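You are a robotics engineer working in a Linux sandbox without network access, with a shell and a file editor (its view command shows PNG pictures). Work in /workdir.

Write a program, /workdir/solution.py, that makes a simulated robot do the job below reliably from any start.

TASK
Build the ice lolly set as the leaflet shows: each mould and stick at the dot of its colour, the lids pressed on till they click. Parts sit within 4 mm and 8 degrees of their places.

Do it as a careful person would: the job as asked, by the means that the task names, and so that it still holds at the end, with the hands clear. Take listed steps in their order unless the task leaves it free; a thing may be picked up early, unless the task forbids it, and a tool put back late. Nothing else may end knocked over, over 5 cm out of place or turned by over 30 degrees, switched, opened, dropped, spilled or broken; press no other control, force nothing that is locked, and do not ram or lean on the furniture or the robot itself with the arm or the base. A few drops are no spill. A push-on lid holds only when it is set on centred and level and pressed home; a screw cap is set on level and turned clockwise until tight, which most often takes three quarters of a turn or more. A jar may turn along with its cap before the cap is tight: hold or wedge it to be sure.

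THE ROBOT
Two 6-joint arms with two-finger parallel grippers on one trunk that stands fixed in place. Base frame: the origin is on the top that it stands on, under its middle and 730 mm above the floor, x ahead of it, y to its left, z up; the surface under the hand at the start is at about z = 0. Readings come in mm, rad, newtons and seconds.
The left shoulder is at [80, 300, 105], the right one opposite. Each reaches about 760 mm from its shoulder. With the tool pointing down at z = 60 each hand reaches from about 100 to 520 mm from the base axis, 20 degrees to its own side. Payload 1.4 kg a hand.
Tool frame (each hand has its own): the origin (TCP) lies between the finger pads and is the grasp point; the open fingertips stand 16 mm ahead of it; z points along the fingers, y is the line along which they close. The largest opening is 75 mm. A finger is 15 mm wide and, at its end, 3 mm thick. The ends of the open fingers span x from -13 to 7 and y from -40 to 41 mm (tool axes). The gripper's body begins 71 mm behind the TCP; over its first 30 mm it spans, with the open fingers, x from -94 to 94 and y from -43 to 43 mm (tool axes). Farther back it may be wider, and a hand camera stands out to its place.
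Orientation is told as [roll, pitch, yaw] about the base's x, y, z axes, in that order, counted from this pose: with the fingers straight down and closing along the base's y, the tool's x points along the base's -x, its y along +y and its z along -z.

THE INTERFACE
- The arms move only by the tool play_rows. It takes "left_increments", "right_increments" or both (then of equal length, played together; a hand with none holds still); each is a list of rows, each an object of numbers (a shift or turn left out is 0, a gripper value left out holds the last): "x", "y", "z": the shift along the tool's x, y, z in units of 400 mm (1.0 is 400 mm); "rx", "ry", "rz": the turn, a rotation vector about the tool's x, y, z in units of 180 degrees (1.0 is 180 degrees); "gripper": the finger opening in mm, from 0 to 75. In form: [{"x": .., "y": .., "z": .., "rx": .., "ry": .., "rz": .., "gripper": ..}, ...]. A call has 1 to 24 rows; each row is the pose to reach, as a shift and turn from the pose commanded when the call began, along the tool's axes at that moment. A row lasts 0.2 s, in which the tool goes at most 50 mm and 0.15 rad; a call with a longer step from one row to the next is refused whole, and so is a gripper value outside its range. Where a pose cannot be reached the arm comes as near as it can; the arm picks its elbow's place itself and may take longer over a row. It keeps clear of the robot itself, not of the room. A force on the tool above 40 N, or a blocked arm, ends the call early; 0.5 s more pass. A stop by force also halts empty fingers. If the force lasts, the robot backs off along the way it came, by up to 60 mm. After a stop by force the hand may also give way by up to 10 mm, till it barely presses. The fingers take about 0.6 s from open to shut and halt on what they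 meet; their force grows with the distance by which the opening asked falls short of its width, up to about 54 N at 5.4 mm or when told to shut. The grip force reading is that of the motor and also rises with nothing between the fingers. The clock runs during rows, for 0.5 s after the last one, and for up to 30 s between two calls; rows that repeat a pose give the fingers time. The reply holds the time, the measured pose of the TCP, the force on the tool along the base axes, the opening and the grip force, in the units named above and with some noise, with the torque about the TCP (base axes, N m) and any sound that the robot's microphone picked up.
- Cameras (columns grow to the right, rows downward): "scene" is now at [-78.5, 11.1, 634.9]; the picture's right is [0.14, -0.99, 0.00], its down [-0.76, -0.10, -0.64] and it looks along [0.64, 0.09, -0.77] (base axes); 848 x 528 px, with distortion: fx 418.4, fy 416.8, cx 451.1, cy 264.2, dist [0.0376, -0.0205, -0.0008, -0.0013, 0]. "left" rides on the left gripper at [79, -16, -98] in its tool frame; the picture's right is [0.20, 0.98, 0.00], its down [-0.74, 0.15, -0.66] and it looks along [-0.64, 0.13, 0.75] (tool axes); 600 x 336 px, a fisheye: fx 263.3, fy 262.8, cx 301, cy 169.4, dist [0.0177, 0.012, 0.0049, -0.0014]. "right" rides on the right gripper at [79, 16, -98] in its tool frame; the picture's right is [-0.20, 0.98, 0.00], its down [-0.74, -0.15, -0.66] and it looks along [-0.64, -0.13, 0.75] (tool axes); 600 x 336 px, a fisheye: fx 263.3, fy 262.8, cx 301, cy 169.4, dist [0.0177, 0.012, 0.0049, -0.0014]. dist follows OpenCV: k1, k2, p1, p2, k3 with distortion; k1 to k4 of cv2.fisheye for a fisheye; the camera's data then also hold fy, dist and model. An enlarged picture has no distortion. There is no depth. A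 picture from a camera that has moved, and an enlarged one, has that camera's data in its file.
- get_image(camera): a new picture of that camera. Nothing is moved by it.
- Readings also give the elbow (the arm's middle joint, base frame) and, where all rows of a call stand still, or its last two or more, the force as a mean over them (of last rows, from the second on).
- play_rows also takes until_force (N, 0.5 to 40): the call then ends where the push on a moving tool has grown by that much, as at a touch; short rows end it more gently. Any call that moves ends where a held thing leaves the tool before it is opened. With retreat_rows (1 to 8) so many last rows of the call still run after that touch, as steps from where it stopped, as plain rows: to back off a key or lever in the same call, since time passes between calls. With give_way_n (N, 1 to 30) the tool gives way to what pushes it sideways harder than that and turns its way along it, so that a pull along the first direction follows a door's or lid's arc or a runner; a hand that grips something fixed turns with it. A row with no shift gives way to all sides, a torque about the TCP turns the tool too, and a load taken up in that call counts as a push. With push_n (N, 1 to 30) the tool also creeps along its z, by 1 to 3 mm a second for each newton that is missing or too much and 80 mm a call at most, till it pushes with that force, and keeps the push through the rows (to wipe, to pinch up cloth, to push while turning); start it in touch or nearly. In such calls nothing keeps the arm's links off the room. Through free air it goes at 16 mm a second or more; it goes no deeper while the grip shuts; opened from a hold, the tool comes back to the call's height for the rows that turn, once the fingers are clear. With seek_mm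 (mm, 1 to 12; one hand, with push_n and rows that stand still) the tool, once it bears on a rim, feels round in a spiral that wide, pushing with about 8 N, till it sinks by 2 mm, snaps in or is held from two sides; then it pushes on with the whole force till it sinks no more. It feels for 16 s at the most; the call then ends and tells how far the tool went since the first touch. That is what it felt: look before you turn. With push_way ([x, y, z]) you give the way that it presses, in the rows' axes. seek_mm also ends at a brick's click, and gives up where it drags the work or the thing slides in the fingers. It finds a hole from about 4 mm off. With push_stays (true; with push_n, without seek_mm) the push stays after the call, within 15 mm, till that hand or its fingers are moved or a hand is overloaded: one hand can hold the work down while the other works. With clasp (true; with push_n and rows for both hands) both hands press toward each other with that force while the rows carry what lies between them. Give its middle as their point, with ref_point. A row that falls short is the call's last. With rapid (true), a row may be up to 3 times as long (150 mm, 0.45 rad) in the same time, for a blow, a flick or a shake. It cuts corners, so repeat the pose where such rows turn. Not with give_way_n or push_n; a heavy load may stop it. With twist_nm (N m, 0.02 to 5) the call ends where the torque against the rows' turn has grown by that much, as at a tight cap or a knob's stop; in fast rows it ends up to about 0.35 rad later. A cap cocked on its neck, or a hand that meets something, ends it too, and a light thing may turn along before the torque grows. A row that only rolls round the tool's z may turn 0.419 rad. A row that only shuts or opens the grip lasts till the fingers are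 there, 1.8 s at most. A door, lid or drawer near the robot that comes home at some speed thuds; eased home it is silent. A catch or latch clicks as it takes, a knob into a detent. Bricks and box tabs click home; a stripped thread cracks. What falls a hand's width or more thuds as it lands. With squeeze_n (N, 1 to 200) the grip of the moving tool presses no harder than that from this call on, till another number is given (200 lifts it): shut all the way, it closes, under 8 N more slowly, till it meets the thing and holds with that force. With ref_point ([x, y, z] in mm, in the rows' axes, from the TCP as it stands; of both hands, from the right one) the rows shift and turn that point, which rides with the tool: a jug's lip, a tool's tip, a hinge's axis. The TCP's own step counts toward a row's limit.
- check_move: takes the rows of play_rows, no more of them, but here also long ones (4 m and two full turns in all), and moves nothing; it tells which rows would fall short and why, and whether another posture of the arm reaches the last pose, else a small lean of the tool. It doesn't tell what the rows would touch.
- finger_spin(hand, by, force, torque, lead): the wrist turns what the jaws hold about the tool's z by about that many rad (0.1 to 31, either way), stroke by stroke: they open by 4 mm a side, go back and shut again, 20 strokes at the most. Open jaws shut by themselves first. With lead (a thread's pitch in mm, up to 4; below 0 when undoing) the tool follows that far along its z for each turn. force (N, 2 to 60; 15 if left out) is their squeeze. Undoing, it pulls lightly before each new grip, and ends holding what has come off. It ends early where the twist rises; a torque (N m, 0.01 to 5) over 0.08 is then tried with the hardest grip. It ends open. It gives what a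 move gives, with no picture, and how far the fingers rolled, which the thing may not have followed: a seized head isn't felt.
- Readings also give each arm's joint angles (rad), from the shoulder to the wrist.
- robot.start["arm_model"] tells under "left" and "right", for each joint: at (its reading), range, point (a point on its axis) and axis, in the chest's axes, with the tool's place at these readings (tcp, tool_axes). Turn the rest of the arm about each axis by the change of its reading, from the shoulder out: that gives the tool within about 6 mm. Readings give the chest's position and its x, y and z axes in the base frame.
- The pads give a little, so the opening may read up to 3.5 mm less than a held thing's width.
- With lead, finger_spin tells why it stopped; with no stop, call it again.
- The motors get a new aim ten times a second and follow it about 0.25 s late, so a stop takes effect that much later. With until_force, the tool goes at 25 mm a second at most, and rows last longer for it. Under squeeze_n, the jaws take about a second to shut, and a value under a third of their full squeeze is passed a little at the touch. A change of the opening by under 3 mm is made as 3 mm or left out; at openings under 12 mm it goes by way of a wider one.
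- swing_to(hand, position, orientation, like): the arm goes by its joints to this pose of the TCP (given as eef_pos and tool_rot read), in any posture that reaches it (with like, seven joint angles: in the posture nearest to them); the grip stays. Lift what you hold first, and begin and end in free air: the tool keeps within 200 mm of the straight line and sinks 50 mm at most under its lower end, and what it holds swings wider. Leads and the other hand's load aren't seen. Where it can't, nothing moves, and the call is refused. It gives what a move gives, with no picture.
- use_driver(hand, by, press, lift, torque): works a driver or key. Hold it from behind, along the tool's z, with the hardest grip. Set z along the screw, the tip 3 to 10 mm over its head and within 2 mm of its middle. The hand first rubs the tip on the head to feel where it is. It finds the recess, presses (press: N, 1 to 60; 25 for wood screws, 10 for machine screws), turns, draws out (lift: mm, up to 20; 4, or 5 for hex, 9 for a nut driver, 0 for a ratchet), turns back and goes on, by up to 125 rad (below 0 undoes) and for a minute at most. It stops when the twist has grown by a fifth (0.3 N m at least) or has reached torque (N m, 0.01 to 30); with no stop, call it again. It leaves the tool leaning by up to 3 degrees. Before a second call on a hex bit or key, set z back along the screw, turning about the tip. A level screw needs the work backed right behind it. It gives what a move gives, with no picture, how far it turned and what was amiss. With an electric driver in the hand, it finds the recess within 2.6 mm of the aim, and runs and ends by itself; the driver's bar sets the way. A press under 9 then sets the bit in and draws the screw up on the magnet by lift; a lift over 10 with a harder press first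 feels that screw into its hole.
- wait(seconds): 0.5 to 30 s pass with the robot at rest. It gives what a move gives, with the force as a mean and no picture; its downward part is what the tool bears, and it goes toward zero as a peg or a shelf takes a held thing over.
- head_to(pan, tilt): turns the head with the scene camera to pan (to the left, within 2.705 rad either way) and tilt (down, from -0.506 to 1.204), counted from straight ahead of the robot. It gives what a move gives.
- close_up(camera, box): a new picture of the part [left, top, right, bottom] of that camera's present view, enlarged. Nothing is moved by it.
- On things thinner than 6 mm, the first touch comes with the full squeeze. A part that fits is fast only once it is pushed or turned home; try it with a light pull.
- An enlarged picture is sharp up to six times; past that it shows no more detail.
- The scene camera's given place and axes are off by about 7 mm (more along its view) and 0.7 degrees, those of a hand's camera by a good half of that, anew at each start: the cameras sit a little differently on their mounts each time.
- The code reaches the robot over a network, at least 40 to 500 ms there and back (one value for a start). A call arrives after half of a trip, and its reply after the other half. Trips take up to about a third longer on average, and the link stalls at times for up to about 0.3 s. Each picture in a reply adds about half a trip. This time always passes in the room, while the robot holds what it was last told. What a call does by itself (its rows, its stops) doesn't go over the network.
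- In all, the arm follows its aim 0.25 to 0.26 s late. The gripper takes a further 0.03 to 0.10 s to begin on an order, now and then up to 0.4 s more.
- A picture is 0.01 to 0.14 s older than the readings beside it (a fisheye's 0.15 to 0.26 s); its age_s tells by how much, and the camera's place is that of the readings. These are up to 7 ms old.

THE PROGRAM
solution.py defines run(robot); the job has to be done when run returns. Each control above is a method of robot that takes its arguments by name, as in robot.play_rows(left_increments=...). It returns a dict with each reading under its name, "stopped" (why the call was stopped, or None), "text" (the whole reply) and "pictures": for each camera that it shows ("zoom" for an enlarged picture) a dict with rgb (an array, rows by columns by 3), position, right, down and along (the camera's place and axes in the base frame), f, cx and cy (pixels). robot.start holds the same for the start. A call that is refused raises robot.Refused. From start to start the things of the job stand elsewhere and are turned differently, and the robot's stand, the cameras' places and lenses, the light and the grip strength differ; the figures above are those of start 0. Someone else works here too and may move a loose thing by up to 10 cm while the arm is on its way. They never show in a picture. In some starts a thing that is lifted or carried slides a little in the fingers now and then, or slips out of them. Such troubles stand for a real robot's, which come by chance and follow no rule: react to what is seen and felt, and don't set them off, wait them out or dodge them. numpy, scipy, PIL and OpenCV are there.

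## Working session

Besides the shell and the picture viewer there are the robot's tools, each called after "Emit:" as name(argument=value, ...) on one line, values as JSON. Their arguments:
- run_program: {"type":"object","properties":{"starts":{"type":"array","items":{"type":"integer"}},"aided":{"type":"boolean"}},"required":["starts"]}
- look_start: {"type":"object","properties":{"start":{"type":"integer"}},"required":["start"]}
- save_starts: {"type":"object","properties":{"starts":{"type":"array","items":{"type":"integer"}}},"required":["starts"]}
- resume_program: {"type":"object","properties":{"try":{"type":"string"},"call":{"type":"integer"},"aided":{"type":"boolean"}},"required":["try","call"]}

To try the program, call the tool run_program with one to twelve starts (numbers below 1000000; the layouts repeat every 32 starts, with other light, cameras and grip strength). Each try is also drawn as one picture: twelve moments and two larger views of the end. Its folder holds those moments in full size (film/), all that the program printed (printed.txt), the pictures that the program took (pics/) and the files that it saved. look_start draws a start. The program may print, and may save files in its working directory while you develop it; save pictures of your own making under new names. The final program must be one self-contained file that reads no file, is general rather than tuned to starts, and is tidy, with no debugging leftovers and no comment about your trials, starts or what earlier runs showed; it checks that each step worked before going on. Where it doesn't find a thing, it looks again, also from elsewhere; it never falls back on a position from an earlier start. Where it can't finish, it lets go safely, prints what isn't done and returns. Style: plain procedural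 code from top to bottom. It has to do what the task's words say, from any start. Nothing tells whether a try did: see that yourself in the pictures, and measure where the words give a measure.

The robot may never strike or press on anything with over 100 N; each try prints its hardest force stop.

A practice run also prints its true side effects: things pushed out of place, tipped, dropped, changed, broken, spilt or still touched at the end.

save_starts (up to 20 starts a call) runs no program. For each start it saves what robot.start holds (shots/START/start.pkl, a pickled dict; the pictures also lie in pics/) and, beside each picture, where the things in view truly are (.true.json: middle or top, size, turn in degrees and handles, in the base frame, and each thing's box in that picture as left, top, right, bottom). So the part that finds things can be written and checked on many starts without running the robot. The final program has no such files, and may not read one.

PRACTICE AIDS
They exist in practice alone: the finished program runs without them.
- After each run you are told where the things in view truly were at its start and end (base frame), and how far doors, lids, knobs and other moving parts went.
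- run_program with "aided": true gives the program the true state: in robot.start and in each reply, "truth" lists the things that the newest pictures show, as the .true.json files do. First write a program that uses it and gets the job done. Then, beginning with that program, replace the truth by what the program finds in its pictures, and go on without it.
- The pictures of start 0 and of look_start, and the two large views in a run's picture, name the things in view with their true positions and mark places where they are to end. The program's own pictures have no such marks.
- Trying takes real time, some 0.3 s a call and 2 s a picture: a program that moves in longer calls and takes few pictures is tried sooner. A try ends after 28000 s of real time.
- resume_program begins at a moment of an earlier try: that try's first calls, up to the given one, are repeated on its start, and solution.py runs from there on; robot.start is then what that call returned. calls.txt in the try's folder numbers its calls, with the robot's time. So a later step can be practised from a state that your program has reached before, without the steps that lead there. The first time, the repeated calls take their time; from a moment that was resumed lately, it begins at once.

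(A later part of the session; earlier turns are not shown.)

```bash
cd /workdir; cat src/p1*.py src/p2*.py
```

```text
"""Builds the ice lolly set: end frames, deck, moulds, lids, sticks and filler, in the leaflet's order.

Every thing has a small shape model whose edges are fitted to the pictures. The stand's base also
serves to calibrate the scene camera and both arms. Lengths are in mm, angles in rad, and a pose is
a 4 x 4 matrix in the robot's base frame.
"""
from contextlib import suppress
from itertools import product
from types import SimpleNamespace as Record

import cv2
import numpy as np
from numpy.linalg import inv, norm
from scipy.optimize import least_squares

# ---------------------------------------------------------------- poses

DEG = np.pi / 180
X, Y, Z = np.eye(3)


def pose(place=(0, 0, 0), turn=(0, 0, 0)):
    """The pose at this place, turned by this rotation vector."""
    out = np.eye(4)
    out[:3, :3] = cv2.Rodrigues(np.array(turn, float))[0]
    out[:3, 3] = place
    return out


def spin(axis, angle):
    """The turn about an axis; for many angles, many turns."""
    cross = np.zeros((4, 4))
    cross[:3, :3] = np.cross(np.eye(3), axis)
    angle = np.asarray(angle, float)[..., None, None]
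    return np.eye(4) + np.sin(angle) * cross + (1 - np.cos(angle)) * (cross @ cross)


def slide(axis, distance):
    """The shift along an axis; for many distances, many shifts."""
    return np.eye(4) + np.asarray(distance, float)[..., None, None] * (pose(axis) - np.eye(4))


def raised(T, height):
    return slide(Z, height) @ T


def turn_of(T):
    """The rotation vector of a pose."""
    return cv2.Rodrigues(np.ascontiguousarray(T[:3, :3]))[0].ravel()


def carry(T, points):
    return np.asarray(points, float) @ T[:3, :3].T + T[:3, 3]


def placed(T, balls):
    """Balls (x, y, z, radius) carried to a pose, or to each of many."""
    places = balls[:, :3] @ np.swapaxes(T[..., :3, :3], -1, -2) + T[..., None, :3, 3]
    return np.concatenate([places, np.broadcast_to(balls[:, 3:], places.shape[:-1] + (1,))], -1)


def unit(v):
    return v / (norm(v, axis=-1, keepdims=True) + 1e-12)


def nudge(frame, step):
    """The motion that shifts and turns by the six numbers of step, along the axes of frame."""
    return frame @ pose(step[:3], step[3:]) @ inv(frame)


def offset(frame, motion):
    """The six numbers of a motion along the axes of frame: the inverse of nudge."""
    local = inv(frame) @ motion @ frame
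    return np.r_[local[:3, 3], turn_of(local)]


def blend(A, B, share):
    """The pose at this share of the straight way from A to B."""
    out = A @ pose(turn=turn_of(inv(A) @ B) * share)
    out[:3, 3] = A[:3, 3] + (B[:3, 3] - A[:3, 3]) * share
    return out


def gap_between(A, B):
    """Distance and angle between two poses."""
    return norm(A[:3, 3] - B[:3, 3]), norm(turn_of(inv(A) @ B))


def heading(v):
    return np.arctan2(v[..., 1], v[..., 0])


def spread(shift, rise, tilt, yaw):
    """How far a pose may be off: sideways and up in mm, in tilt and yaw in degrees."""
    return np.array([shift, shift, rise, tilt * DEG, tilt * DEG, yaw * DEG])


# ---------------------------------------------------------------- shapes

def oblong(z, width, length, radius=0.0, at=(0, 0), steps=3):
    """A level ring of points: a rectangle with rounded corners."""
    points = []
    for k, (sx, sy) in enumerate([(1, 1), (-1, 1), (-1, -1), (1, -1)]):
        for a in (k + np.arange(steps + 1) / max(steps, 1)) * np.pi / 2:
            points.append([at[0] + sx * (width / 2 - radius) + radius * np.cos(a),
                           at[1] + sy * (length / 2 - radius) + radius * np.sin(a), z])
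    return np.array(points)


def square(z, width, length, at=(0, 0)):
    return oblong(z, width, length, 0, at, 0)


def circle(z, diameter, at=(0, 0), count=24):
    a = np.arange(count) * 2 * np.pi / count
    return np.stack([at[0] + diameter / 2 * np.cos(a), at[1] + diameter / 2 * np.sin(a), np.full(count, z)], 1)


def loft(rings, first=-Z, last=Z, caps=(True, True)):
    """A skin over rings, as edges (both ends, normals to the left and right) and triangles.

    first and last are the normals of the faces that adjoin the first and the last ring.
    """
    here = np.array(rings, float)
    onward = np.roll(here, -1, 1)
    count = here.shape[1]
    sides = unit(np.cross(onward[1:] - here[:-1], here[1:] - onward[:-1]))
    normals = np.concatenate([np.tile(first, (1, count, 1)), sides, np.tile(last, (1, count, 1))])
    edges = [np.stack([here, onward, normals[1:], normals[:-1]], 2),
             np.stack([here[:-1], here[1:], np.roll(sides, 1, 1), sides], 2)]
    faces = [np.stack([here[:-1], onward[:-1], onward[1:]], 2), np.stack([here[:-1], onward[1:], here[1:]], 2)]
    for capped, ring in zip(caps, (here[0][::-1], here[-1])):
        if capped:
            faces.append(np.stack([np.tile(ring[0], (count - 2, 1)), ring[1:-1], ring[2:]], 1))
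    return np.concatenate([e.reshape(-1, 4, 3) for e in edges]), np.concatenate([f.reshape(-1, 3, 3) for f in faces])


def boss(rings):
    """A hollow wall that stands on a level face."""
    return loft(rings, first=Z, caps=(False, False))


def block(low, high, width, length, x=0, y=0):
    return loft([square(low, width, length, (x, y)), square(high, width, length, (x, y))])


def filling(box):
    """A block that hides what lies behind it, but has no edges to look for."""
    edges, faces = block(*box)
    return edges[:0], faces


def balls_in(middle, half):
    """Balls (x, y, z, radius) that fill a box."""
    radius = half.min()
    counts = np.ceil(2 * (half - radius) / max(1.6 * radius, 9)).astype(int) + 1
    grid = np.meshgrid(*[np.linspace(radius - h, h - radius, min(n, 24)) for h, n in zip(half, counts)])
    return np.c_[np.stack(grid, -1).reshape(-1, 3) + middle, np.full(grid[0].size, max(radius, 1.3 * radius - 3.6))]


def shape(boxes, solids=None, trims=()):
    """Boxes (low, high, width, length, x, y) to keep clear of, and the skins that pictures show.

    The solids make the silhouette; the trims add detail to them.
    """
    solids = solids or [filling(box) for box in boxes]
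    boxes = np.array([(tuple(box) + (0, 0))[:6] for box in boxes], float)
    middles, halves = np.c_[boxes[:, 4:], boxes[:, :2].mean(1)], np.c_[boxes[:, 2:4], boxes[:, 1] - boxes[:, 0]] / 2
    edges, faces = (np.concatenate(column) for column in zip(*solids, *trims))
    lumps = [np.unique(skin[1].reshape(-1, 3), axis=0) for skin in solids]
    low, high = (middles - halves).min(0), (middles + halves).max(0)
    return Record(edges=edges, faces=faces, lumps=lumps, corners=np.concatenate(lumps), middle=(low + high) / 2,
                  half=(high - low) / 2, radius=norm(high - low) / 2, box_middles=middles, box_halves=halves,
                  balls=np.concatenate([balls_in(*box) for box in zip(middles, halves)]))


SEATS = [-100, -60, -20, 20, 60]     # along the base: the five moulds' rims, with the dots before them
SOCKETS = [-132, 132]
FILLER_SEAT = 102
DOT_ROW, PLATE, SHOULDER = -33, 12, 50
TRAY, RAILS, HOLDER, HOLDER_PITCH = 9, 21, 35, 54


def base_shape():
    arc = np.linspace(0.05, np.pi / 2, 4)
    edge = [(2.8 * (1 - np.cos(a)), 2.8 * np.sin(a)) for a in arc]
    edge += [(PLATE - z, r) for z, r in edge[::-1]]
    rim = [(PLATE, 25.7, 42.1, 3.6), (18, 25.7, 42.1, 3.6), (18, 23.5, 39.8, 2), (16, 19.6, 36, 0.5),
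           (PLATE, 19.6, 36, 0.5)]
    socket = [(PLATE, 16.7, 64.7, 4.5), (26, 16.7, 64.7, 4.5), (26, 11.5, 59.5, 1.5), (24.5, 8.55, 56.55, 0.3),
              (PLATE, 8.55, 56.55, 0.3)]
    return shape([(0, PLATE, 296, 90), (PLATE, 18, 186, 42, -20, 0)] + [(PLATE, 26, 17, 65, x, 0) for x in SOCKETS],
                 [loft([oblong(z, 290.4 + 2 * r, 84.4 + 2 * r, r) for z, r in edge])],
                 [boss([oblong(*ring, (x, 0), 2) for ring in profile])
                  for profile, places in ((rim, SEATS), (socket, SOCKETS)) for x in places])


def deck_shape():
    holes = sorted([(x, 23.4, 41.5) for x in SEATS] + [(x, 9.5, 25.4) for x in SOCKETS] + [(FILLER_SEAT, 17.2, 17.2)])
    ends = [-143] + [x + side * width / 2 for x, width, _ in holes for side in (-1, 1)] + [143]
    boxes = [(0, 6, b - a, 56, (a + b) / 2, 0) for a, b in zip(ends[::2], ends[1::2])]
    boxes += [(0, 6, width, 28 - length / 2, x, side * (14 + length / 4))
              for x, width, length in holes for side in (-1, 1)]
    walls = [loft([square(z, width, length, (x, 0)) for z in (6, 0)], Z, -Z, (False, False))
             for x, width, length in holes]
    return shape(boxes, trims=walls + [loft([square(z, 286, 56) for z in (0, 6)], caps=(False, False))])


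def rounded(*rings):
    return loft([oblong(*ring) for ring in rings])


def turned(*rings):
    return loft([circle(*ring) for ring in rings])


SHAPES = {
    "base": base_shape(),
    "deck": deck_shape(),
    "frame": shape([(0, SHOULDER, 8, 56), (SHOULDER, 68, 8, 24)],
                   [block(0, SHOULDER, 8, 56),
                    loft([square(SHOULDER, 8, 24), square(65, 8, 24), square(68, 4.2, 20.2)], Z, caps=(False, True))]),
    "mould": shape([(0, 20, 19, 36), (20, 75, 22, 40)],
                   [rounded((0, 16, 33, 4), (44, 22, 40, 4.7), (75, 22, 40, 4.7), (75, 17.5, 35.5, 2.8),
                            (40, 17.5, 35.5, 2.8))]),
    "lid": shape([(0, 6, 17, 35), (6, 15, 28, 48)],
                 [rounded((6, 28, 48, 5), (15, 28, 48, 5), (15, 8, 16, 0.3), (13, 4.6, 12.6, 0.2), (6.5, 4.6, 12.6, 0.2)),
                  rounded((5.5, 4.6, 12.6, 0.2), (0, 4.6, 12.6, 0.2), (0, 15, 33, 2), (2, 17, 35, 2.5), (6, 17, 35, 2.5))]),
    "stick": shape([(0, 60, 4, 12), (60, 98, 10, 24)],
                   [rounded((0, 2, 6, 0.9), (5, 3.9, 12, 1.1), (60, 3.9, 12, 1.1)),
                    rounded((60, 10, 22, 3), (67, 10, 24, 3), (90, 10, 24, 3), (98, 8, 18, 3))]),
    "filler": shape([(0, 34, 16, 16), (34, 46, 28, 28), (46, 64, 38, 24), (46, 64, 24, 38)],
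                    [turned((0, 12.4), (12, 16), (34, 16)),
                     turned((34, 24), (52, 38), (64, 38), (64, 34), (52, 34), (38, 20))]),
    "dot": shape([(0, 0.1, 12, 12)], [loft([circle(0, 12, count=12)])]),
    # The tray of the sticks and moulds, from the middle stick's foot, and that of the deck, from the deck's.
    "stick tray": shape([(-TRAY, 0, 270, 220, 0, -5)]
                        + [(0, HOLDER, 11.5, 19.5, HOLDER_PITCH * k, 0) for k in range(-2, 3)]
                        + [(0, 12, 27, 44, HOLDER_PITCH * k, 74) for k in range(-2, 3)],
                        [rounded(*[(z, *size, (HOLDER_PITCH * k, y), 2) for z in (0, height)]) for k in range(-2, 3)
                         for size, y, height in (((11, 19, 3), 0, 35.5), ((27, 44, 4), 74, 12))]),
    "deck tray": shape([(-21, -12, 270, 180, 0, -50), (-12, 0, 10, 66, -76, 0), (-12, 0, 10, 66, 76, 0),
                        (-12, -2, 14.5, 64, 30, -96), (-12, -2, 14.5, 64, 95, -96), (-12, 15, 27, 27, -66, -97)]),
    "leaflet": shape([(0, 303, 80, 424, 40, 0)], [block(0, 300, 2, 420, 1, 0)]),
    "wall": shape([(0, 1500, 200, 3000, 100, 0)]),
    "table": shape([(-100, 0, 3000, 3000)]),
    "trunk": shape([(0, 30, 110, 110), (0, 800, 70, 70, -20, 0), (0, 150, 100, 100, 60, 300), (0, 150, 100, 100, 60, -300)]),
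}


def thing(kind, colour=None, T=None):
    return Record(kind=kind, colour=colour, shape=SHAPES[kind], T=T, sunk=-1, seat=None, shifts=0, match=0, seen=0, support=0)


def middle_of(item):
    return carry(item.T, item.shape.middle)


def corners_of(item):
    return carry(item.T, item.shape.corners)


# For each kind of part, in the leaflet's order: the ways it can rest and which of them are steady, the
# turns that leave it looking the same, the level of its foot in the stand, how deep it goes into its
# seat and into a holder, the kind that it is set into, and where it can be held (place, line of the
# fingers, width), the best first.
UPRIGHT, HALF_TURN, UPSIDE_DOWN = np.eye(4), spin(Z, np.pi), spin(Y, np.pi)
ON_FACE, ON_EDGE = spin(Y, np.pi / 2), spin(X, np.pi / 2)
KINDS = {
    "frame": Record(rests=[UPRIGHT, ON_FACE, ON_EDGE], steady=[0, 1], same=[UPRIGHT, HALF_TURN],
                    level=PLATE, depth=14, sunk=10, host=None,
                    holds=[((0, 0, 58), Y, 24), ((0, 0, 57), X, 8), ((0, 0, 42), Y, 56), ((0, 0, 42), X, 8),
                           ((0, 0, 14), Y, 56), ((0, 0, 14), X, 8)]),
    "deck": Record(rests=[UPRIGHT, ON_EDGE], steady=[0], same=[UPRIGHT, pose((0, 0, 6), X * np.pi)],
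                   level=PLATE + SHOULDER, depth=18, sunk=-1, host="frame",
                   holds=[((0, 0, 3), X, 16.6), ((0, 0, 3), Y, 56), ((-50, 0, 3), Y, 56), ((50, 0, 3), Y, 56)]),
    "mould": Record(rests=[UPRIGHT, spin(Y, 87 * DEG), spin(X, 86 * DEG), UPSIDE_DOWN], steady=[0, 1, 2, 3],
                    same=[UPRIGHT, HALF_TURN], level=PLATE, depth=56, sunk=12, host="deck",
                    holds=[((0, 0, z), line, min(width, foot + z / 7)) for z in (68, 57, 46, 35, 24, 13)
                           for line, width, foot in ((Y, 40, 33), (X, 22, 16))]),
    "lid": Record(rests=[UPRIGHT, UPSIDE_DOWN, ON_FACE], steady=[0, 1], same=[UPRIGHT, HALF_TURN],
                  level=81, depth=6, sunk=-1, host="mould",
                  holds=[((0, 0, 10.5), Y, 48), ((0, 0, 10.5), X, 28), ((0, 0, 7.5), Z, 15)]),
    "stick": Record(rests=[UPRIGHT, spin(Y, 87.5 * DEG), spin(X, 85 * DEG)], steady=[1], same=[UPRIGHT, HALF_TURN],
                    level=36, depth=60, sunk=38, host="lid",
                    holds=[((0, 0, 81), Y, 24), ((0, 0, 81), X, 10), ((0, 0, 42), Y, 12), ((0, 0, 42), X, 4)]),
    "filler": Record(rests=[UPRIGHT, spin(Y, 77 * DEG), UPSIDE_DOWN], steady=[1, 2],
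                     same=list(spin(Z, np.arange(18) * 20 * DEG)), level=34, depth=34, sunk=-1, host="deck",
                     holds=[((0, 0, z), spin(Z, a)[:3, 0], width) for z, width in ((58, 38), (23, 16))
                            for a in np.arange(6) * 30 * DEG]),
}
```

```bash
cd /workdir; cat src/p3*.py src/p4*.py
```

```text
# ---------------------------------------------------------------- the arms

SIDE = {"left": 1, "right": -1}
FINGERS_DOWN = spin(Y, np.pi)
# Joints here: shoulder yaw, shoulder pitch, elbow, wrist pitch, wrist swing, wrist roll.
JOINT_AXES = np.array([Z, Y, Y, Y, X, Z])
JOINT_PLACES = [pose((60, 0, 105)), pose((20, 0, 0)), pose((0, 0, 264), -Y * np.pi / 2),
                pose((245, 0, 60), -Y * np.pi / 2), pose((0, 0, -74)), pose()]
TOOL_PLACE = pose((-44, 0, -166.3), Y * np.pi)
JOINT_LOW = np.array([-2.0, -1.2, 0.45, -1.535, -1.4, -2.059])
JOINT_HIGH = np.array([2.0, 2.059, 2.7, 1.535, 1.4, 2.059])
STIFFNESS = np.array([80, 80, 80, 10, 10, 10.0])                  # N m a rad
PLAY = np.array([0.14, 0.03, 0.02, 0.04, 0.08, 0.05]) * DEG       # how far a link trails its motor
SAG = np.array([0, 0.05, 0.05, 0.35, 0.5, 0]) * DEG               # its bend for each N m of weight
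FRICTION = np.array([0.25, 0.2, 0.15, 0.44, 0.5, 0.36]) * DEG     # how far a motor trails its command,
DRAG = np.array([0, 0.072, 0.068, 0.1, 0.1, 0]) * DEG             # and how much farther for each N m of weight
GUARDED = np.array([(-47, 0, -48, 85), (87, 0, -111, 38), (0, 0, 0, 25.0)])     # balls round the hand
LINK_MASSES = [(1, 1.2, (0, 0, 132)), (2, 1.0, (130, 0, 55)), (3, 0.45, (20, 0, -60)), (4, 0.4, (0, 0, -20)),
               (5, 0.6, (0, 0, -80))]


def link_poses(q, hand):
    """The poses of the six links and of the tool; q may hold many postures."""
    T, links = pose(Y * 300 * SIDE[hand]), []
    for k in range(6):
        T = T @ JOINT_PLACES[k] @ spin(JOINT_AXES[k], q[..., k])
        links.append(T)
    return np.stack(links + [T @ TOOL_PLACE], -3)


def tool_pose(q, hand):
    return link_poses(q, hand)[..., 6, :, :]


def joints_for(T, hand):
    """The joint angles that put the tool at T; out of reach, the elbow's lies beyond its range."""
    wrist = T @ inv(TOOL_PLACE)
    place = wrist[..., :3, 3] - JOINT_PLACES[0][:3, 3] - Y * 300 * SIDE[hand]
    yaw = heading(place)
    M = spin(Z, -yaw) @ wrist
    pitch = np.arctan2(M[..., 0, 2], M[..., 2, 2])
    out, up = norm(place[..., :2], axis=-1) - 20 + 74 * np.sin(pitch), place[..., 2] + 74 * np.cos(pitch)
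    forearm = np.hypot(245, 60)
    cosine = (out ** 2 + up ** 2 - 264 ** 2 - forearm ** 2) / (2 * 264 * forearm)
    bend = np.arccos(np.clip(cosine, -1, 1))
    shoulder = np.arctan2(out, up) - np.arctan2(forearm * np.sin(bend), 264 + forearm * np.cos(bend))
    elbow = bend + np.arctan2(60, 245) - np.maximum(cosine - 1, 0)
    return np.stack([yaw, shoulder, elbow, (pitch - shoulder - elbow) % (2 * np.pi) - np.pi,
                     np.arcsin(np.clip(-M[..., 1, 2], -1, 1)), np.arctan2(M[..., 1, 0], M[..., 1, 1])], -1)


def joint_room(q):
    """How far the joints are from their nearest end."""
    return np.minimum(q - JOINT_LOW, JOINT_HIGH - q).min(-1)


def body_room(q):
    """How far the hand is from where the robot halts it, short of its own shoulder and upper arm, or the wrist from
    the shoulder's upright axis, beyond which the arm turns over."""
    links = link_poses(q, "left")
    gaps = [(inv(links[..., 0, :, :]) @ links[..., 5, :, :])[..., 0, 3] - 10]
    for k, low, high, radius in ((0, -105, -26, 66), (1, 0, 264, 30)):
        balls = placed(inv(links[..., k, :, :]) @ links[..., 6, :, :], GUARDED)
        balls[..., 2] -= np.clip(balls[..., 2], low, high)
        gaps.append((norm(balls[..., :3], axis=-1) - balls[..., 3] - radius).min(-1))
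    return np.min(gaps, 0)


def room_at(q):
    """How far the arm can go on from this posture, in rad."""
    return np.minimum(joint_room(q), body_room(q) / 150)


def joint_torques(links, point, force):
    """The torques (N m) that a force at a point gives about the six joints."""
    axes = np.einsum("jab,jb->ja", links[:6, :3, :3], JOINT_AXES)
    return (np.cross(point - links[:6, :3, 3], force) * axes).sum(1) / 1000


def weight_torques(q, hand):
    links = link_poses(q, hand)
    return sum(joint_torques(links, carry(links[k], at), -9.81 * mass * Z) * (np.arange(6) <= k)
               for k, mass, at in LINK_MASSES)


def sag_at(q, hand):
    return SAG * weight_torques(q, hand)


def link_angles(arm, T):
    """The angles at which the links truly stand when the tool is at T."""
    return joints_for(inv(arm.fix) @ T, arm.hand)


def motor_angles(arm, angles):
    """The readings at which the links stand at these angles, apart from the joints' play."""
    return angles - arm.zero - sag_at(angles, arm.hand)


def note_tool(arm, read):
    """Takes in a reading of the tool's pose, and works out where the arm truly is."""
    q = joints_for(read, arm.hand)
    arm.trail = np.clip(arm.trail - (q - arm.q), -PLAY, PLAY)
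    arm.q = q
    arm.angles = q + arm.zero + arm.trail + sag_at(q, arm.hand)
    arm.T = arm.fix @ tool_pose(arm.angles, arm.hand)
    if arm.held is not None:
        arm.held.T = arm.T @ arm.grasp


def read_tool(reply, hand):
    roll, pitch, yaw = reply[hand + "_tool_rot"]
    return pose(reply[hand + "_eef_pos"], Z * yaw) @ spin(Y, pitch) @ spin(X, roll) @ FINGERS_DOWN


def camera_pose(picture):
    u, _, v = np.linalg.svd(np.array([picture["right"], picture["down"], picture["along"]]).T)
    out = pose(picture["position"])
    out[:3, :3] = u @ v
    return out


def new_arm(start, hand):
    read = read_tool(start, hand)
    q, mount = joints_for(read, hand), inv(read) @ camera_pose(start["pictures"][hand])
    return Record(hand=hand, q=q, angles=q, command=q, T=read, opening=start[hand + "_opening"], zero=np.zeros(6),
                  trail=np.zeros(6), bias=np.zeros(6), stand=np.eye(4), fix=np.eye(4), told_mount=mount, mount=mount,
                  doubt=30, astray=False, held=None, grasp=None, width=0)


def leaning(place, yaw, tilt):
    """The tool at a place, its fingers leaning by tilt toward the heading yaw, the camera behind."""
    return pose(place, Z * yaw) @ spin(Y, -tilt) @ FINGERS_DOWN


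def finger_shape(side):
    """A wedge whose pad lies at y = 0. Its sections: z, how far back it reaches along x, its thickness."""
    sections = [(-70, -96, 26), (-50, -96, 24), (-40, -66, 19), (-26, -46, 13), (-12, -31, 7), (-3, -22, 5),
                (5, -14, 4), (11, -8, 3.5), (16, -3, 3)]
    boxes = [(low[0], high[0], 7 - (low[1] + high[1]) / 2, low[2], 3.5 + (low[1] + high[1]) / 4, side * low[2] / 2)
             for low, high in zip(sections, sections[1:])]
    rings = [square(z, 9 - back, thick + 1, ((7 + back) / 2, side * thick / 2)) for z, back, thick in sections]
    return shape(boxes, [loft(rings)])


for _side in (1, -1):
    SHAPES["finger", _side] = finger_shape(_side)
    SHAPES["palm", _side] = shape([(-89, -63, 102, 86, -44, 0), (-109, -85, 24, 32, -82, 0), (-200, -88, 60, 60, -43, 0),
                                   (-126, -110, 100, 16, 30, -10 * _side), (-127, -95, 31, 31, 87, -17 * _side)])
SHAPES["wrist"] = shape([(-106, -40, 130, 64, 34, 0), (-45, 35, 76, 85)])
SHAPES["forearm"] = shape([(20, 100, 300, 80, 120, 0)])
SHAPES["upper arm"] = shape([(0, 300, 66, 86)])


def hand_parts(arm, tool, opening):
    fingers = [thing(("finger", side), T=tool @ slide(Y, side * opening / 2)) for side in (1, -1)]
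    return fingers + [thing(("palm", SIDE[arm.hand]), T=tool)]


def arm_parts(arm, links, opening):
    """The arm's parts as things, from the fingers up; links may hold many postures."""
    limbs = [thing(kind, T=links[..., k, :, :]) for k, kind in ((3, "wrist"), (2, "forearm"), (1, "upper arm"))]
    return hand_parts(arm, links[..., 6, :, :], opening) + limbs


def parts_now(arm):
    return arm_parts(arm, arm.fix @ link_poses(arm.angles, arm.hand), arm.opening)


# ---------------------------------------------------------------- pictures

# For each colour: the middle and half width of its hues, and its least and greatest saturation.
COLOURS = {"red": (4, 12, 0.58, 2), "orange": (28.5, 8.5, 0.68, 2), "yellow": (47, 9.5, 0.62, 2),
           "green": (97, 30, 0.42, 2), "purple": (275, 27, 0.33, 2), "blue": (215, 14, 0.38, 2),
           "pink": (337, 22, 0.22, 0.7)}
LOLLIES = ["purple", "yellow", "red", "orange", "green"]


def likeness(image, colour, pale=False):
    """For each pixel, from 0 to 1, how much it is of this colour; with pale, also where gloss washes it out."""
    hue, saturation, value = np.moveaxis(cv2.cvtColor(image, cv2.COLOR_RGB2HSV), -1, 0)
    if colour == "grey" or colour == "white" and pale:
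        return np.clip((0.38 - saturation) / 0.15, 0, 1) * np.clip(value / 0.15 - 1, 0, 1)
    if colour == "white":
        return np.clip((0.28 - saturation) / 0.18, 0, 1) * np.clip(value - 0.05, 0, 1)
    middle, width, least, most = COLOURS[colour]
    off = np.abs((hue - middle + 180) % 360 - 180)
    rich = saturation / (least + 0.15) if pale else (saturation - least) / 0.1 + 0.5
    return (np.clip((width - off) / (6 if pale else 3) + 0.5 + 0.3 * pale, 0, 1) * np.clip(rich, 0, 1)
            * np.clip((most - saturation) / 0.1 + 0.5, 0, 1) * np.clip((value - 0.03) / 0.05, 0, 1))


def project(view, points):
    """The pixels of points that are given in the camera's axes."""
    lens, k = view.lens, view.lens.get("dist")
    if lens.get("model") == "fisheye":
        out = np.hypot(points[..., 0], points[..., 1]) + 1e-9
        angle = np.minimum(np.arctan2(out, points[..., 2]), 1.8)
        scale = angle * np.polyval(np.r_[k[::-1], 1], angle ** 2) / out
        x, y = points[..., 0] * scale, points[..., 1] * scale
    else:
        depth = np.maximum(points[..., 2], 1.0)
        x, y = points[..., 0] / depth, points[..., 1] / depth
        if k is not None:
            r2 = np.minimum(x * x + y * y, 2.5)
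            scale = 1 + k[0] * r2 + k[1] * r2 ** 2 + k[4] * r2 ** 3
            x, y = (x * scale + 2 * k[2] * x * y + k[3] * (r2 + 2 * x * x),
                    y * scale + 2 * k[3] * x * y + k[2] * (r2 + 2 * y * y))
    return np.stack([lens["f"] * x + lens["cx"], lens.get("fy", lens["f"]) * y + lens["cy"]], -1)


def pixels(view, points):
    return project(view, carry(inv(view.T), points))


def in_picture(view, uv, border=4):
    rows, columns = view.image.shape[:2]
    return (uv >= border).all(-1) & (uv[..., 0] < columns - border) & (uv[..., 1] < rows - border)


def colours_at(view, uv):
    uv = uv.astype(np.float32)
    return cv2.remap(view.image, uv[..., 0], uv[..., 1], cv2.INTER_LINEAR, borderMode=cv2.BORDER_REPLICATE)


def sight_line(view, uv):
    """The direction in which the camera sees a pixel, or each of many."""
    flat = np.zeros(np.shape(uv))
    for _ in range(8):
        angle = norm(flat, axis=-1, keepdims=True) * (view.lens.get("model") == "fisheye")
        ray = np.concatenate([flat * np.sinc(angle / np.pi), np.cos(angle)], -1)
        flat = flat + (uv - project(view, ray)) / view.lens["f"]
    return unit(ray) @ view.T[:3, :3].T


def at_height(view, uv, z):
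    ray = sight_line(view, uv)
    return view.T[:3, 3] + ray * (z - view.T[2, 3]) / np.minimum(ray[..., 2:], -0.05)


def pixels_per_mm(view, point):
    return view.lens["f"] / norm(point - view.T[:3, 3])


def new_view(job, camera, picture):
    """A picture with its colour cast taken out, and where its camera truly was."""
    image = cv2.GaussianBlur(picture["rgb"].astype(np.float32), (0, 0), 0.8)
    if camera not in job.white:
        darkest = image.min(2)
        job.white[camera] = image[darkest > np.percentile(darkest, 97)].mean(0)
    view = Record(camera=camera, lens={k: v for k, v in picture.items() if k != "rgb"}, image=image / job.white[camera])
    if camera == "scene":
        view.T = job.scene_T = camera_pose(picture) @ job.scene_mount
    else:
        arm = job.arms[camera]
        note_tool(arm, camera_pose(picture) @ inv(arm.told_mount))
        view.T = arm.T @ arm.mount
    view.robot = [part for arm in job.arms.values() for part in parts_now(arm)[:3 if arm.hand == camera else 6]]
    job.lenses.setdefault(camera, view)
    return view


def wide_view(job, camera):
    return new_view(job, camera, job.robot.get_image(camera=camera)["pictures"][camera])


def close_view(job, camera, points, border=6):
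    """An enlarged picture of the part of the camera's view that holds these points."""
    whole = job.lenses[camera]
    T = job.scene_T if camera == "scene" else job.arms[camera].T @ job.arms[camera].mount
    uv = project(whole, carry(inv(T), points))
    size = np.array(whole.image.shape[1::-1])
    low, high = np.clip(uv.min(0) - border, 0, size), np.clip(uv.max(0) + border, 0, size)
    half = np.maximum((high - low) / 2, size / 11 if camera == "scene" else 36)
    middle = np.clip((low + high) / 2, half, size - half)
    box = [int(round(v)) for v in (*(middle - half), *(middle + half))]
    return new_view(job, camera, job.robot.close_up(camera=camera, box=box)["pictures"]["zoom"])


# ---------------------------------------------------------------- fitting shapes to pictures

def behind(view, points, things, slack=0.3):
    """Which points (in the camera's axes) lie behind one of the things."""
    out = np.zeros(len(points), bool)
    far = norm(points, axis=1)
    rays = (points / far[:, None]).astype(np.float32)
    to_camera = inv(view.T)
    for item in things:
        M = to_camera @ item.T
        middle = carry(M, item.shape.middle)
        along = rays @ middle
        near = np.flatnonzero(~out & (middle @ middle - along ** 2 < item.shape.radius ** 2)
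                              & (far > along - item.shape.radius))
        if len(near):
            a, b, c = np.moveaxis(carry(M, item.shape.faces), 1, 0)
            planes = np.array([np.cross(a, b), np.cross(b, c), np.cross(c, a)])
            volume = (planes[0] * c).sum(1)
            facing = volume < -1e-6
            sides = rays[near] @ planes[:, facing].transpose(0, 2, 1).astype(np.float32)
            inside = (sides <= 0).all(0) & (sides.sum(0) * (far[near, None] - slack) < volume[facing])
            out[near] = inside.any(1)
    return out


def edge_points(view, item, scene, spacing):
    """Points along the edges of the item that this view shows, with their normals in the picture.

    At a border (1) the item's colour ends along the normal, or begins (-1).
    """
    M = inv(view.T) @ item.T
    edges = item.shape.edges
    start, end = carry(M, edges[:, 0]), carry(M, edges[:, 1])
    left, right = edges[:, 2] @ M[:3, :3].T, edges[:, 3] @ M[:3, :3].T
    left_seen, right_seen = (left * start).sum(1) < 0, (right * start).sum(1) < 0
    convex = (np.cross(left, right) * (end - start)).sum(1) > -1e-6
    outline = (left_seen != right_seen) & convex
    crease = left_seen & right_seen & ((left * right).sum(1) < 0.8)
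    shown = np.where(left_seen[:, None], left, right)
    upper = shown @ view.T[2, :3] > 0.3
    if item.kind == "lid":     # the far edge of a side seen at a glance is easily taken for its near one
        outline &= upper | ((shown * unit(start)).sum(1) < -0.28)
    length = np.minimum(norm(project(view, end) - project(view, start), axis=1), 1500)
    count = np.where((outline | crease) & (start[:, 2] > 15) & (end[:, 2] > 15), length / spacing + 0.6, 0).astype(int)
    k = np.repeat(np.arange(len(edges)), count)
    share = (np.arange(len(k)) - np.repeat(np.cumsum(count) - count, count) + 0.5) / count[k]
    points = start[k] + (end - start)[k] * share[:, None]
    keep = in_picture(view, project(view, points)) & (carry(inv(M), points)[:, 2] > item.sunk)
    points, k = points[keep], k[keep]
    keep = ~behind(view, points + 0.05 * (left + right)[k], [item] + [s for s in scene if s is not item] + view.robot)
    points, k = points[keep], k[keep]
    uv = project(view, points)
    way = unit(end - start)[k] * np.where(left_seen[k], 1, -1)[:, None]
    along = unit(project(view, points + 0.01 * way) - uv)
    normal = np.stack([-along[:, 1], along[:, 0]], 1)
    slope = np.stack([((project(view, points + 0.01 * axis) - uv) * normal).sum(1) for axis in (X, Y, Z)], 1) / 0.01
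    beyond = 20 * (points + 2.5 * slope / (slope ** 2).sum(1, keepdims=True))
    alike = behind(view, beyond, [item] + [s for s in scene if s.colour == item.colour == "blue" and s is not item])
    outline, lighter = outline[k] & ~alike, np.where(crease[k], (right - left)[k] @ view.T[2, :3], 0)
    border = outline * 1.0
    if item.colour == "white":     # only its upper faces look white
        border = border * upper[k] - np.sign(lighter) * (np.abs(lighter) > 0.7) * convex[k]
    return Record(points=carry(view.T, points), uv=uv, along=along, normal=normal, slope=slope @ view.T[:3, :3].T,
                  outline=outline, lighter=lighter, border=border)


def seek_edges(view, found, colour, reach, rough):
    """For each edge point: how far along its normal the picture shows that edge, and how surely."""
    steps = np.arange(-int(2.5 * reach) - 6, int(2.5 * reach) + 7)
    across = found.uv[:, None] + steps[:, None] * found.normal[:, None]
    line = sum(colours_at(view, across + side * found.along[:, None]) for side in (-1.5, 0, 1.5)) / 3
    white = colour == "white"
    own = likeness(line, colour, pale=not (white and rough))
    inner, outer = (own[:, :-6] + own[:, 1:-5]) / 2, (own[:, 6:] + own[:, 5:-1]) / 2
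    ending = (inner - outer) * found.border[:, None]
    if rough:
        change = np.maximum(ending, 0) + 0.3 * (own[:, 2:-4] - own[:, 4:-2]) * found.border[:, None]
        sure = np.clip(2.5 * ending - 0.3, 0, 1)
    else:
        step = line[:, 4:-2] - line[:, 2:-4]
        change = norm(step, axis=2)
        wrong_way = step.sum(2) * found.lighter[:, None] * (np.abs(found.lighter[:, None]) > 0.25) < 0
        within = np.minimum(inner, outer) * np.where(wrong_way, 0.3 if white else 0.2, 0.7)
        bounding = inner * (1 - 0.45 * outer) if white else np.clip(0.28 + 1.5 * (inner - outer), 0, 1)
        fitting = np.where(found.outline[:, None], bounding, within)
        sure = fitting * np.clip(change / (norm(line[:, 3:-3], axis=2) + 0.15) / 0.07 - 0.25, 0, 1)
    before, here, after = change[:, :-2], change[:, 1:-1], change[:, 2:]
    place = steps[4:-4] + np.clip(0.5 * (before - after) / np.minimum(before - 2 * here + after, -1e-9), -1, 1)
    sure = sure[:, 1:-1] * ((here > before) & (here >= after))
    best = (sure * np.sqrt(np.abs(here)) * np.exp(-0.5 * (place / reach) ** 2)).argmax(1)
    rows = np.arange(len(best))
    return place[rows, best], sure[rows, best]


def freedom(members, frame, doubt):
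    """Things and views that may move as one, along the axes of frame, by about doubt."""
    return Record(members=members, frame=frame.copy(), doubt=np.array(doubt, float), moved=np.zeros(6))


def fit(views, targets, freedoms, scene, reaches=(3, 2, 1.2, 0.7, 0.4, 0.3), rough=()):
    """Moves the freedoms' members till the targets' edges lie on those of the views.

    Each round looks as far as its reach (mm); the rough rounds come first and go by colour alone.
    Each target gets the length of its outline in view (seen), the share of it that was found (match),
    and the length of all its edges found less that of the outline missed (support).
    """
    # Besides, the outlines in each view may all lie a little too far in or out.
    weight = np.concatenate([f.doubt for f in freedoms] + [np.full(len(views), 0.4)]) ** -2
    for number, reach in enumerate(tuple(rough) + tuple(reaches)):
        rows, tally = [(np.zeros((0, len(weight))),) + (np.zeros(0),) * 5], []
        for view in views:
            for item in targets:
                scale = pixels_per_mm(view, middle_of(item))
                spacing = np.clip(scale * item.shape.radius / 16, 3, 9) * (1.5 if number < len(rough) else 1)
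                found = edge_points(view, item, scene, spacing)
                if len(found.uv) < 4:
                    continue
                window = np.clip(reach * scale, 1.0, 60)
                miss, sure = seek_edges(view, found, item.colour, window, number < len(rough))
                slopes = []
                for f in freedoms:
                    sign = any(m is item for m in f.members) - any(m is view for m in f.members)
                    lever = np.cross(found.points - f.frame[:3, 3], found.slope)
                    slopes += [sign * found.slope @ f.frame[:3, :3], sign * lever @ f.frame[:3, :3]]
                slopes += [found.border[:, None] * (other is view) for other in views]
                noise = (0.4 ** 2 + (0.08 * scale) ** 2 + (0.4 * window) ** 2) * 20 / spacing
                rows.append((np.hstack(slopes), miss, sure, *np.outer([noise, window, 0.8 + 0.3 * scale], miss * 0 + 1)))
                tally.append((item, found.outline | (found.border != 0), spacing / scale))
        slopes, miss, sure, noise, window, tolerance = (np.concatenate(column) for column in zip(*rows))
        moved, step = np.concatenate([f.moved for f in freedoms] + [np.zeros(len(views))]), np.zeros(len(weight))
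        for _ in range(5):
            trust = sure / noise / (1 + ((miss - slopes @ step) / window) ** 2) ** 2
            knowledge = slopes.T @ (slopes * trust[:, None])
            step = np.linalg.solve(knowledge + np.diag(weight), slopes.T @ (trust * miss) - weight * moved)
        for k, f in enumerate(freedoms):
            f.moved = f.moved + step[6 * k:6 * k + 6]
            motion = nudge(f.frame, step[6 * k:6 * k + 6])
            f.frame = motion @ f.frame
            for member in f.members:
                member.T = motion @ member.T
    hit, first = (np.abs(miss - slopes @ step) < tolerance) * np.clip(5 * sure - 0.75, 0, 1), 0
    for item in targets:
        item.match = item.seen = item.support = 0.0
    for item, outline, length in tally:
        own, first = hit[first:first + len(outline)], first + len(outline)
        item.match += length * (outline * own).sum()
        item.seen += length * outline.sum()
        item.support += length * (own.sum() - (outline * (1 - own)).sum())
    for item in targets:
        item.match /= max(item.seen, 10)
```

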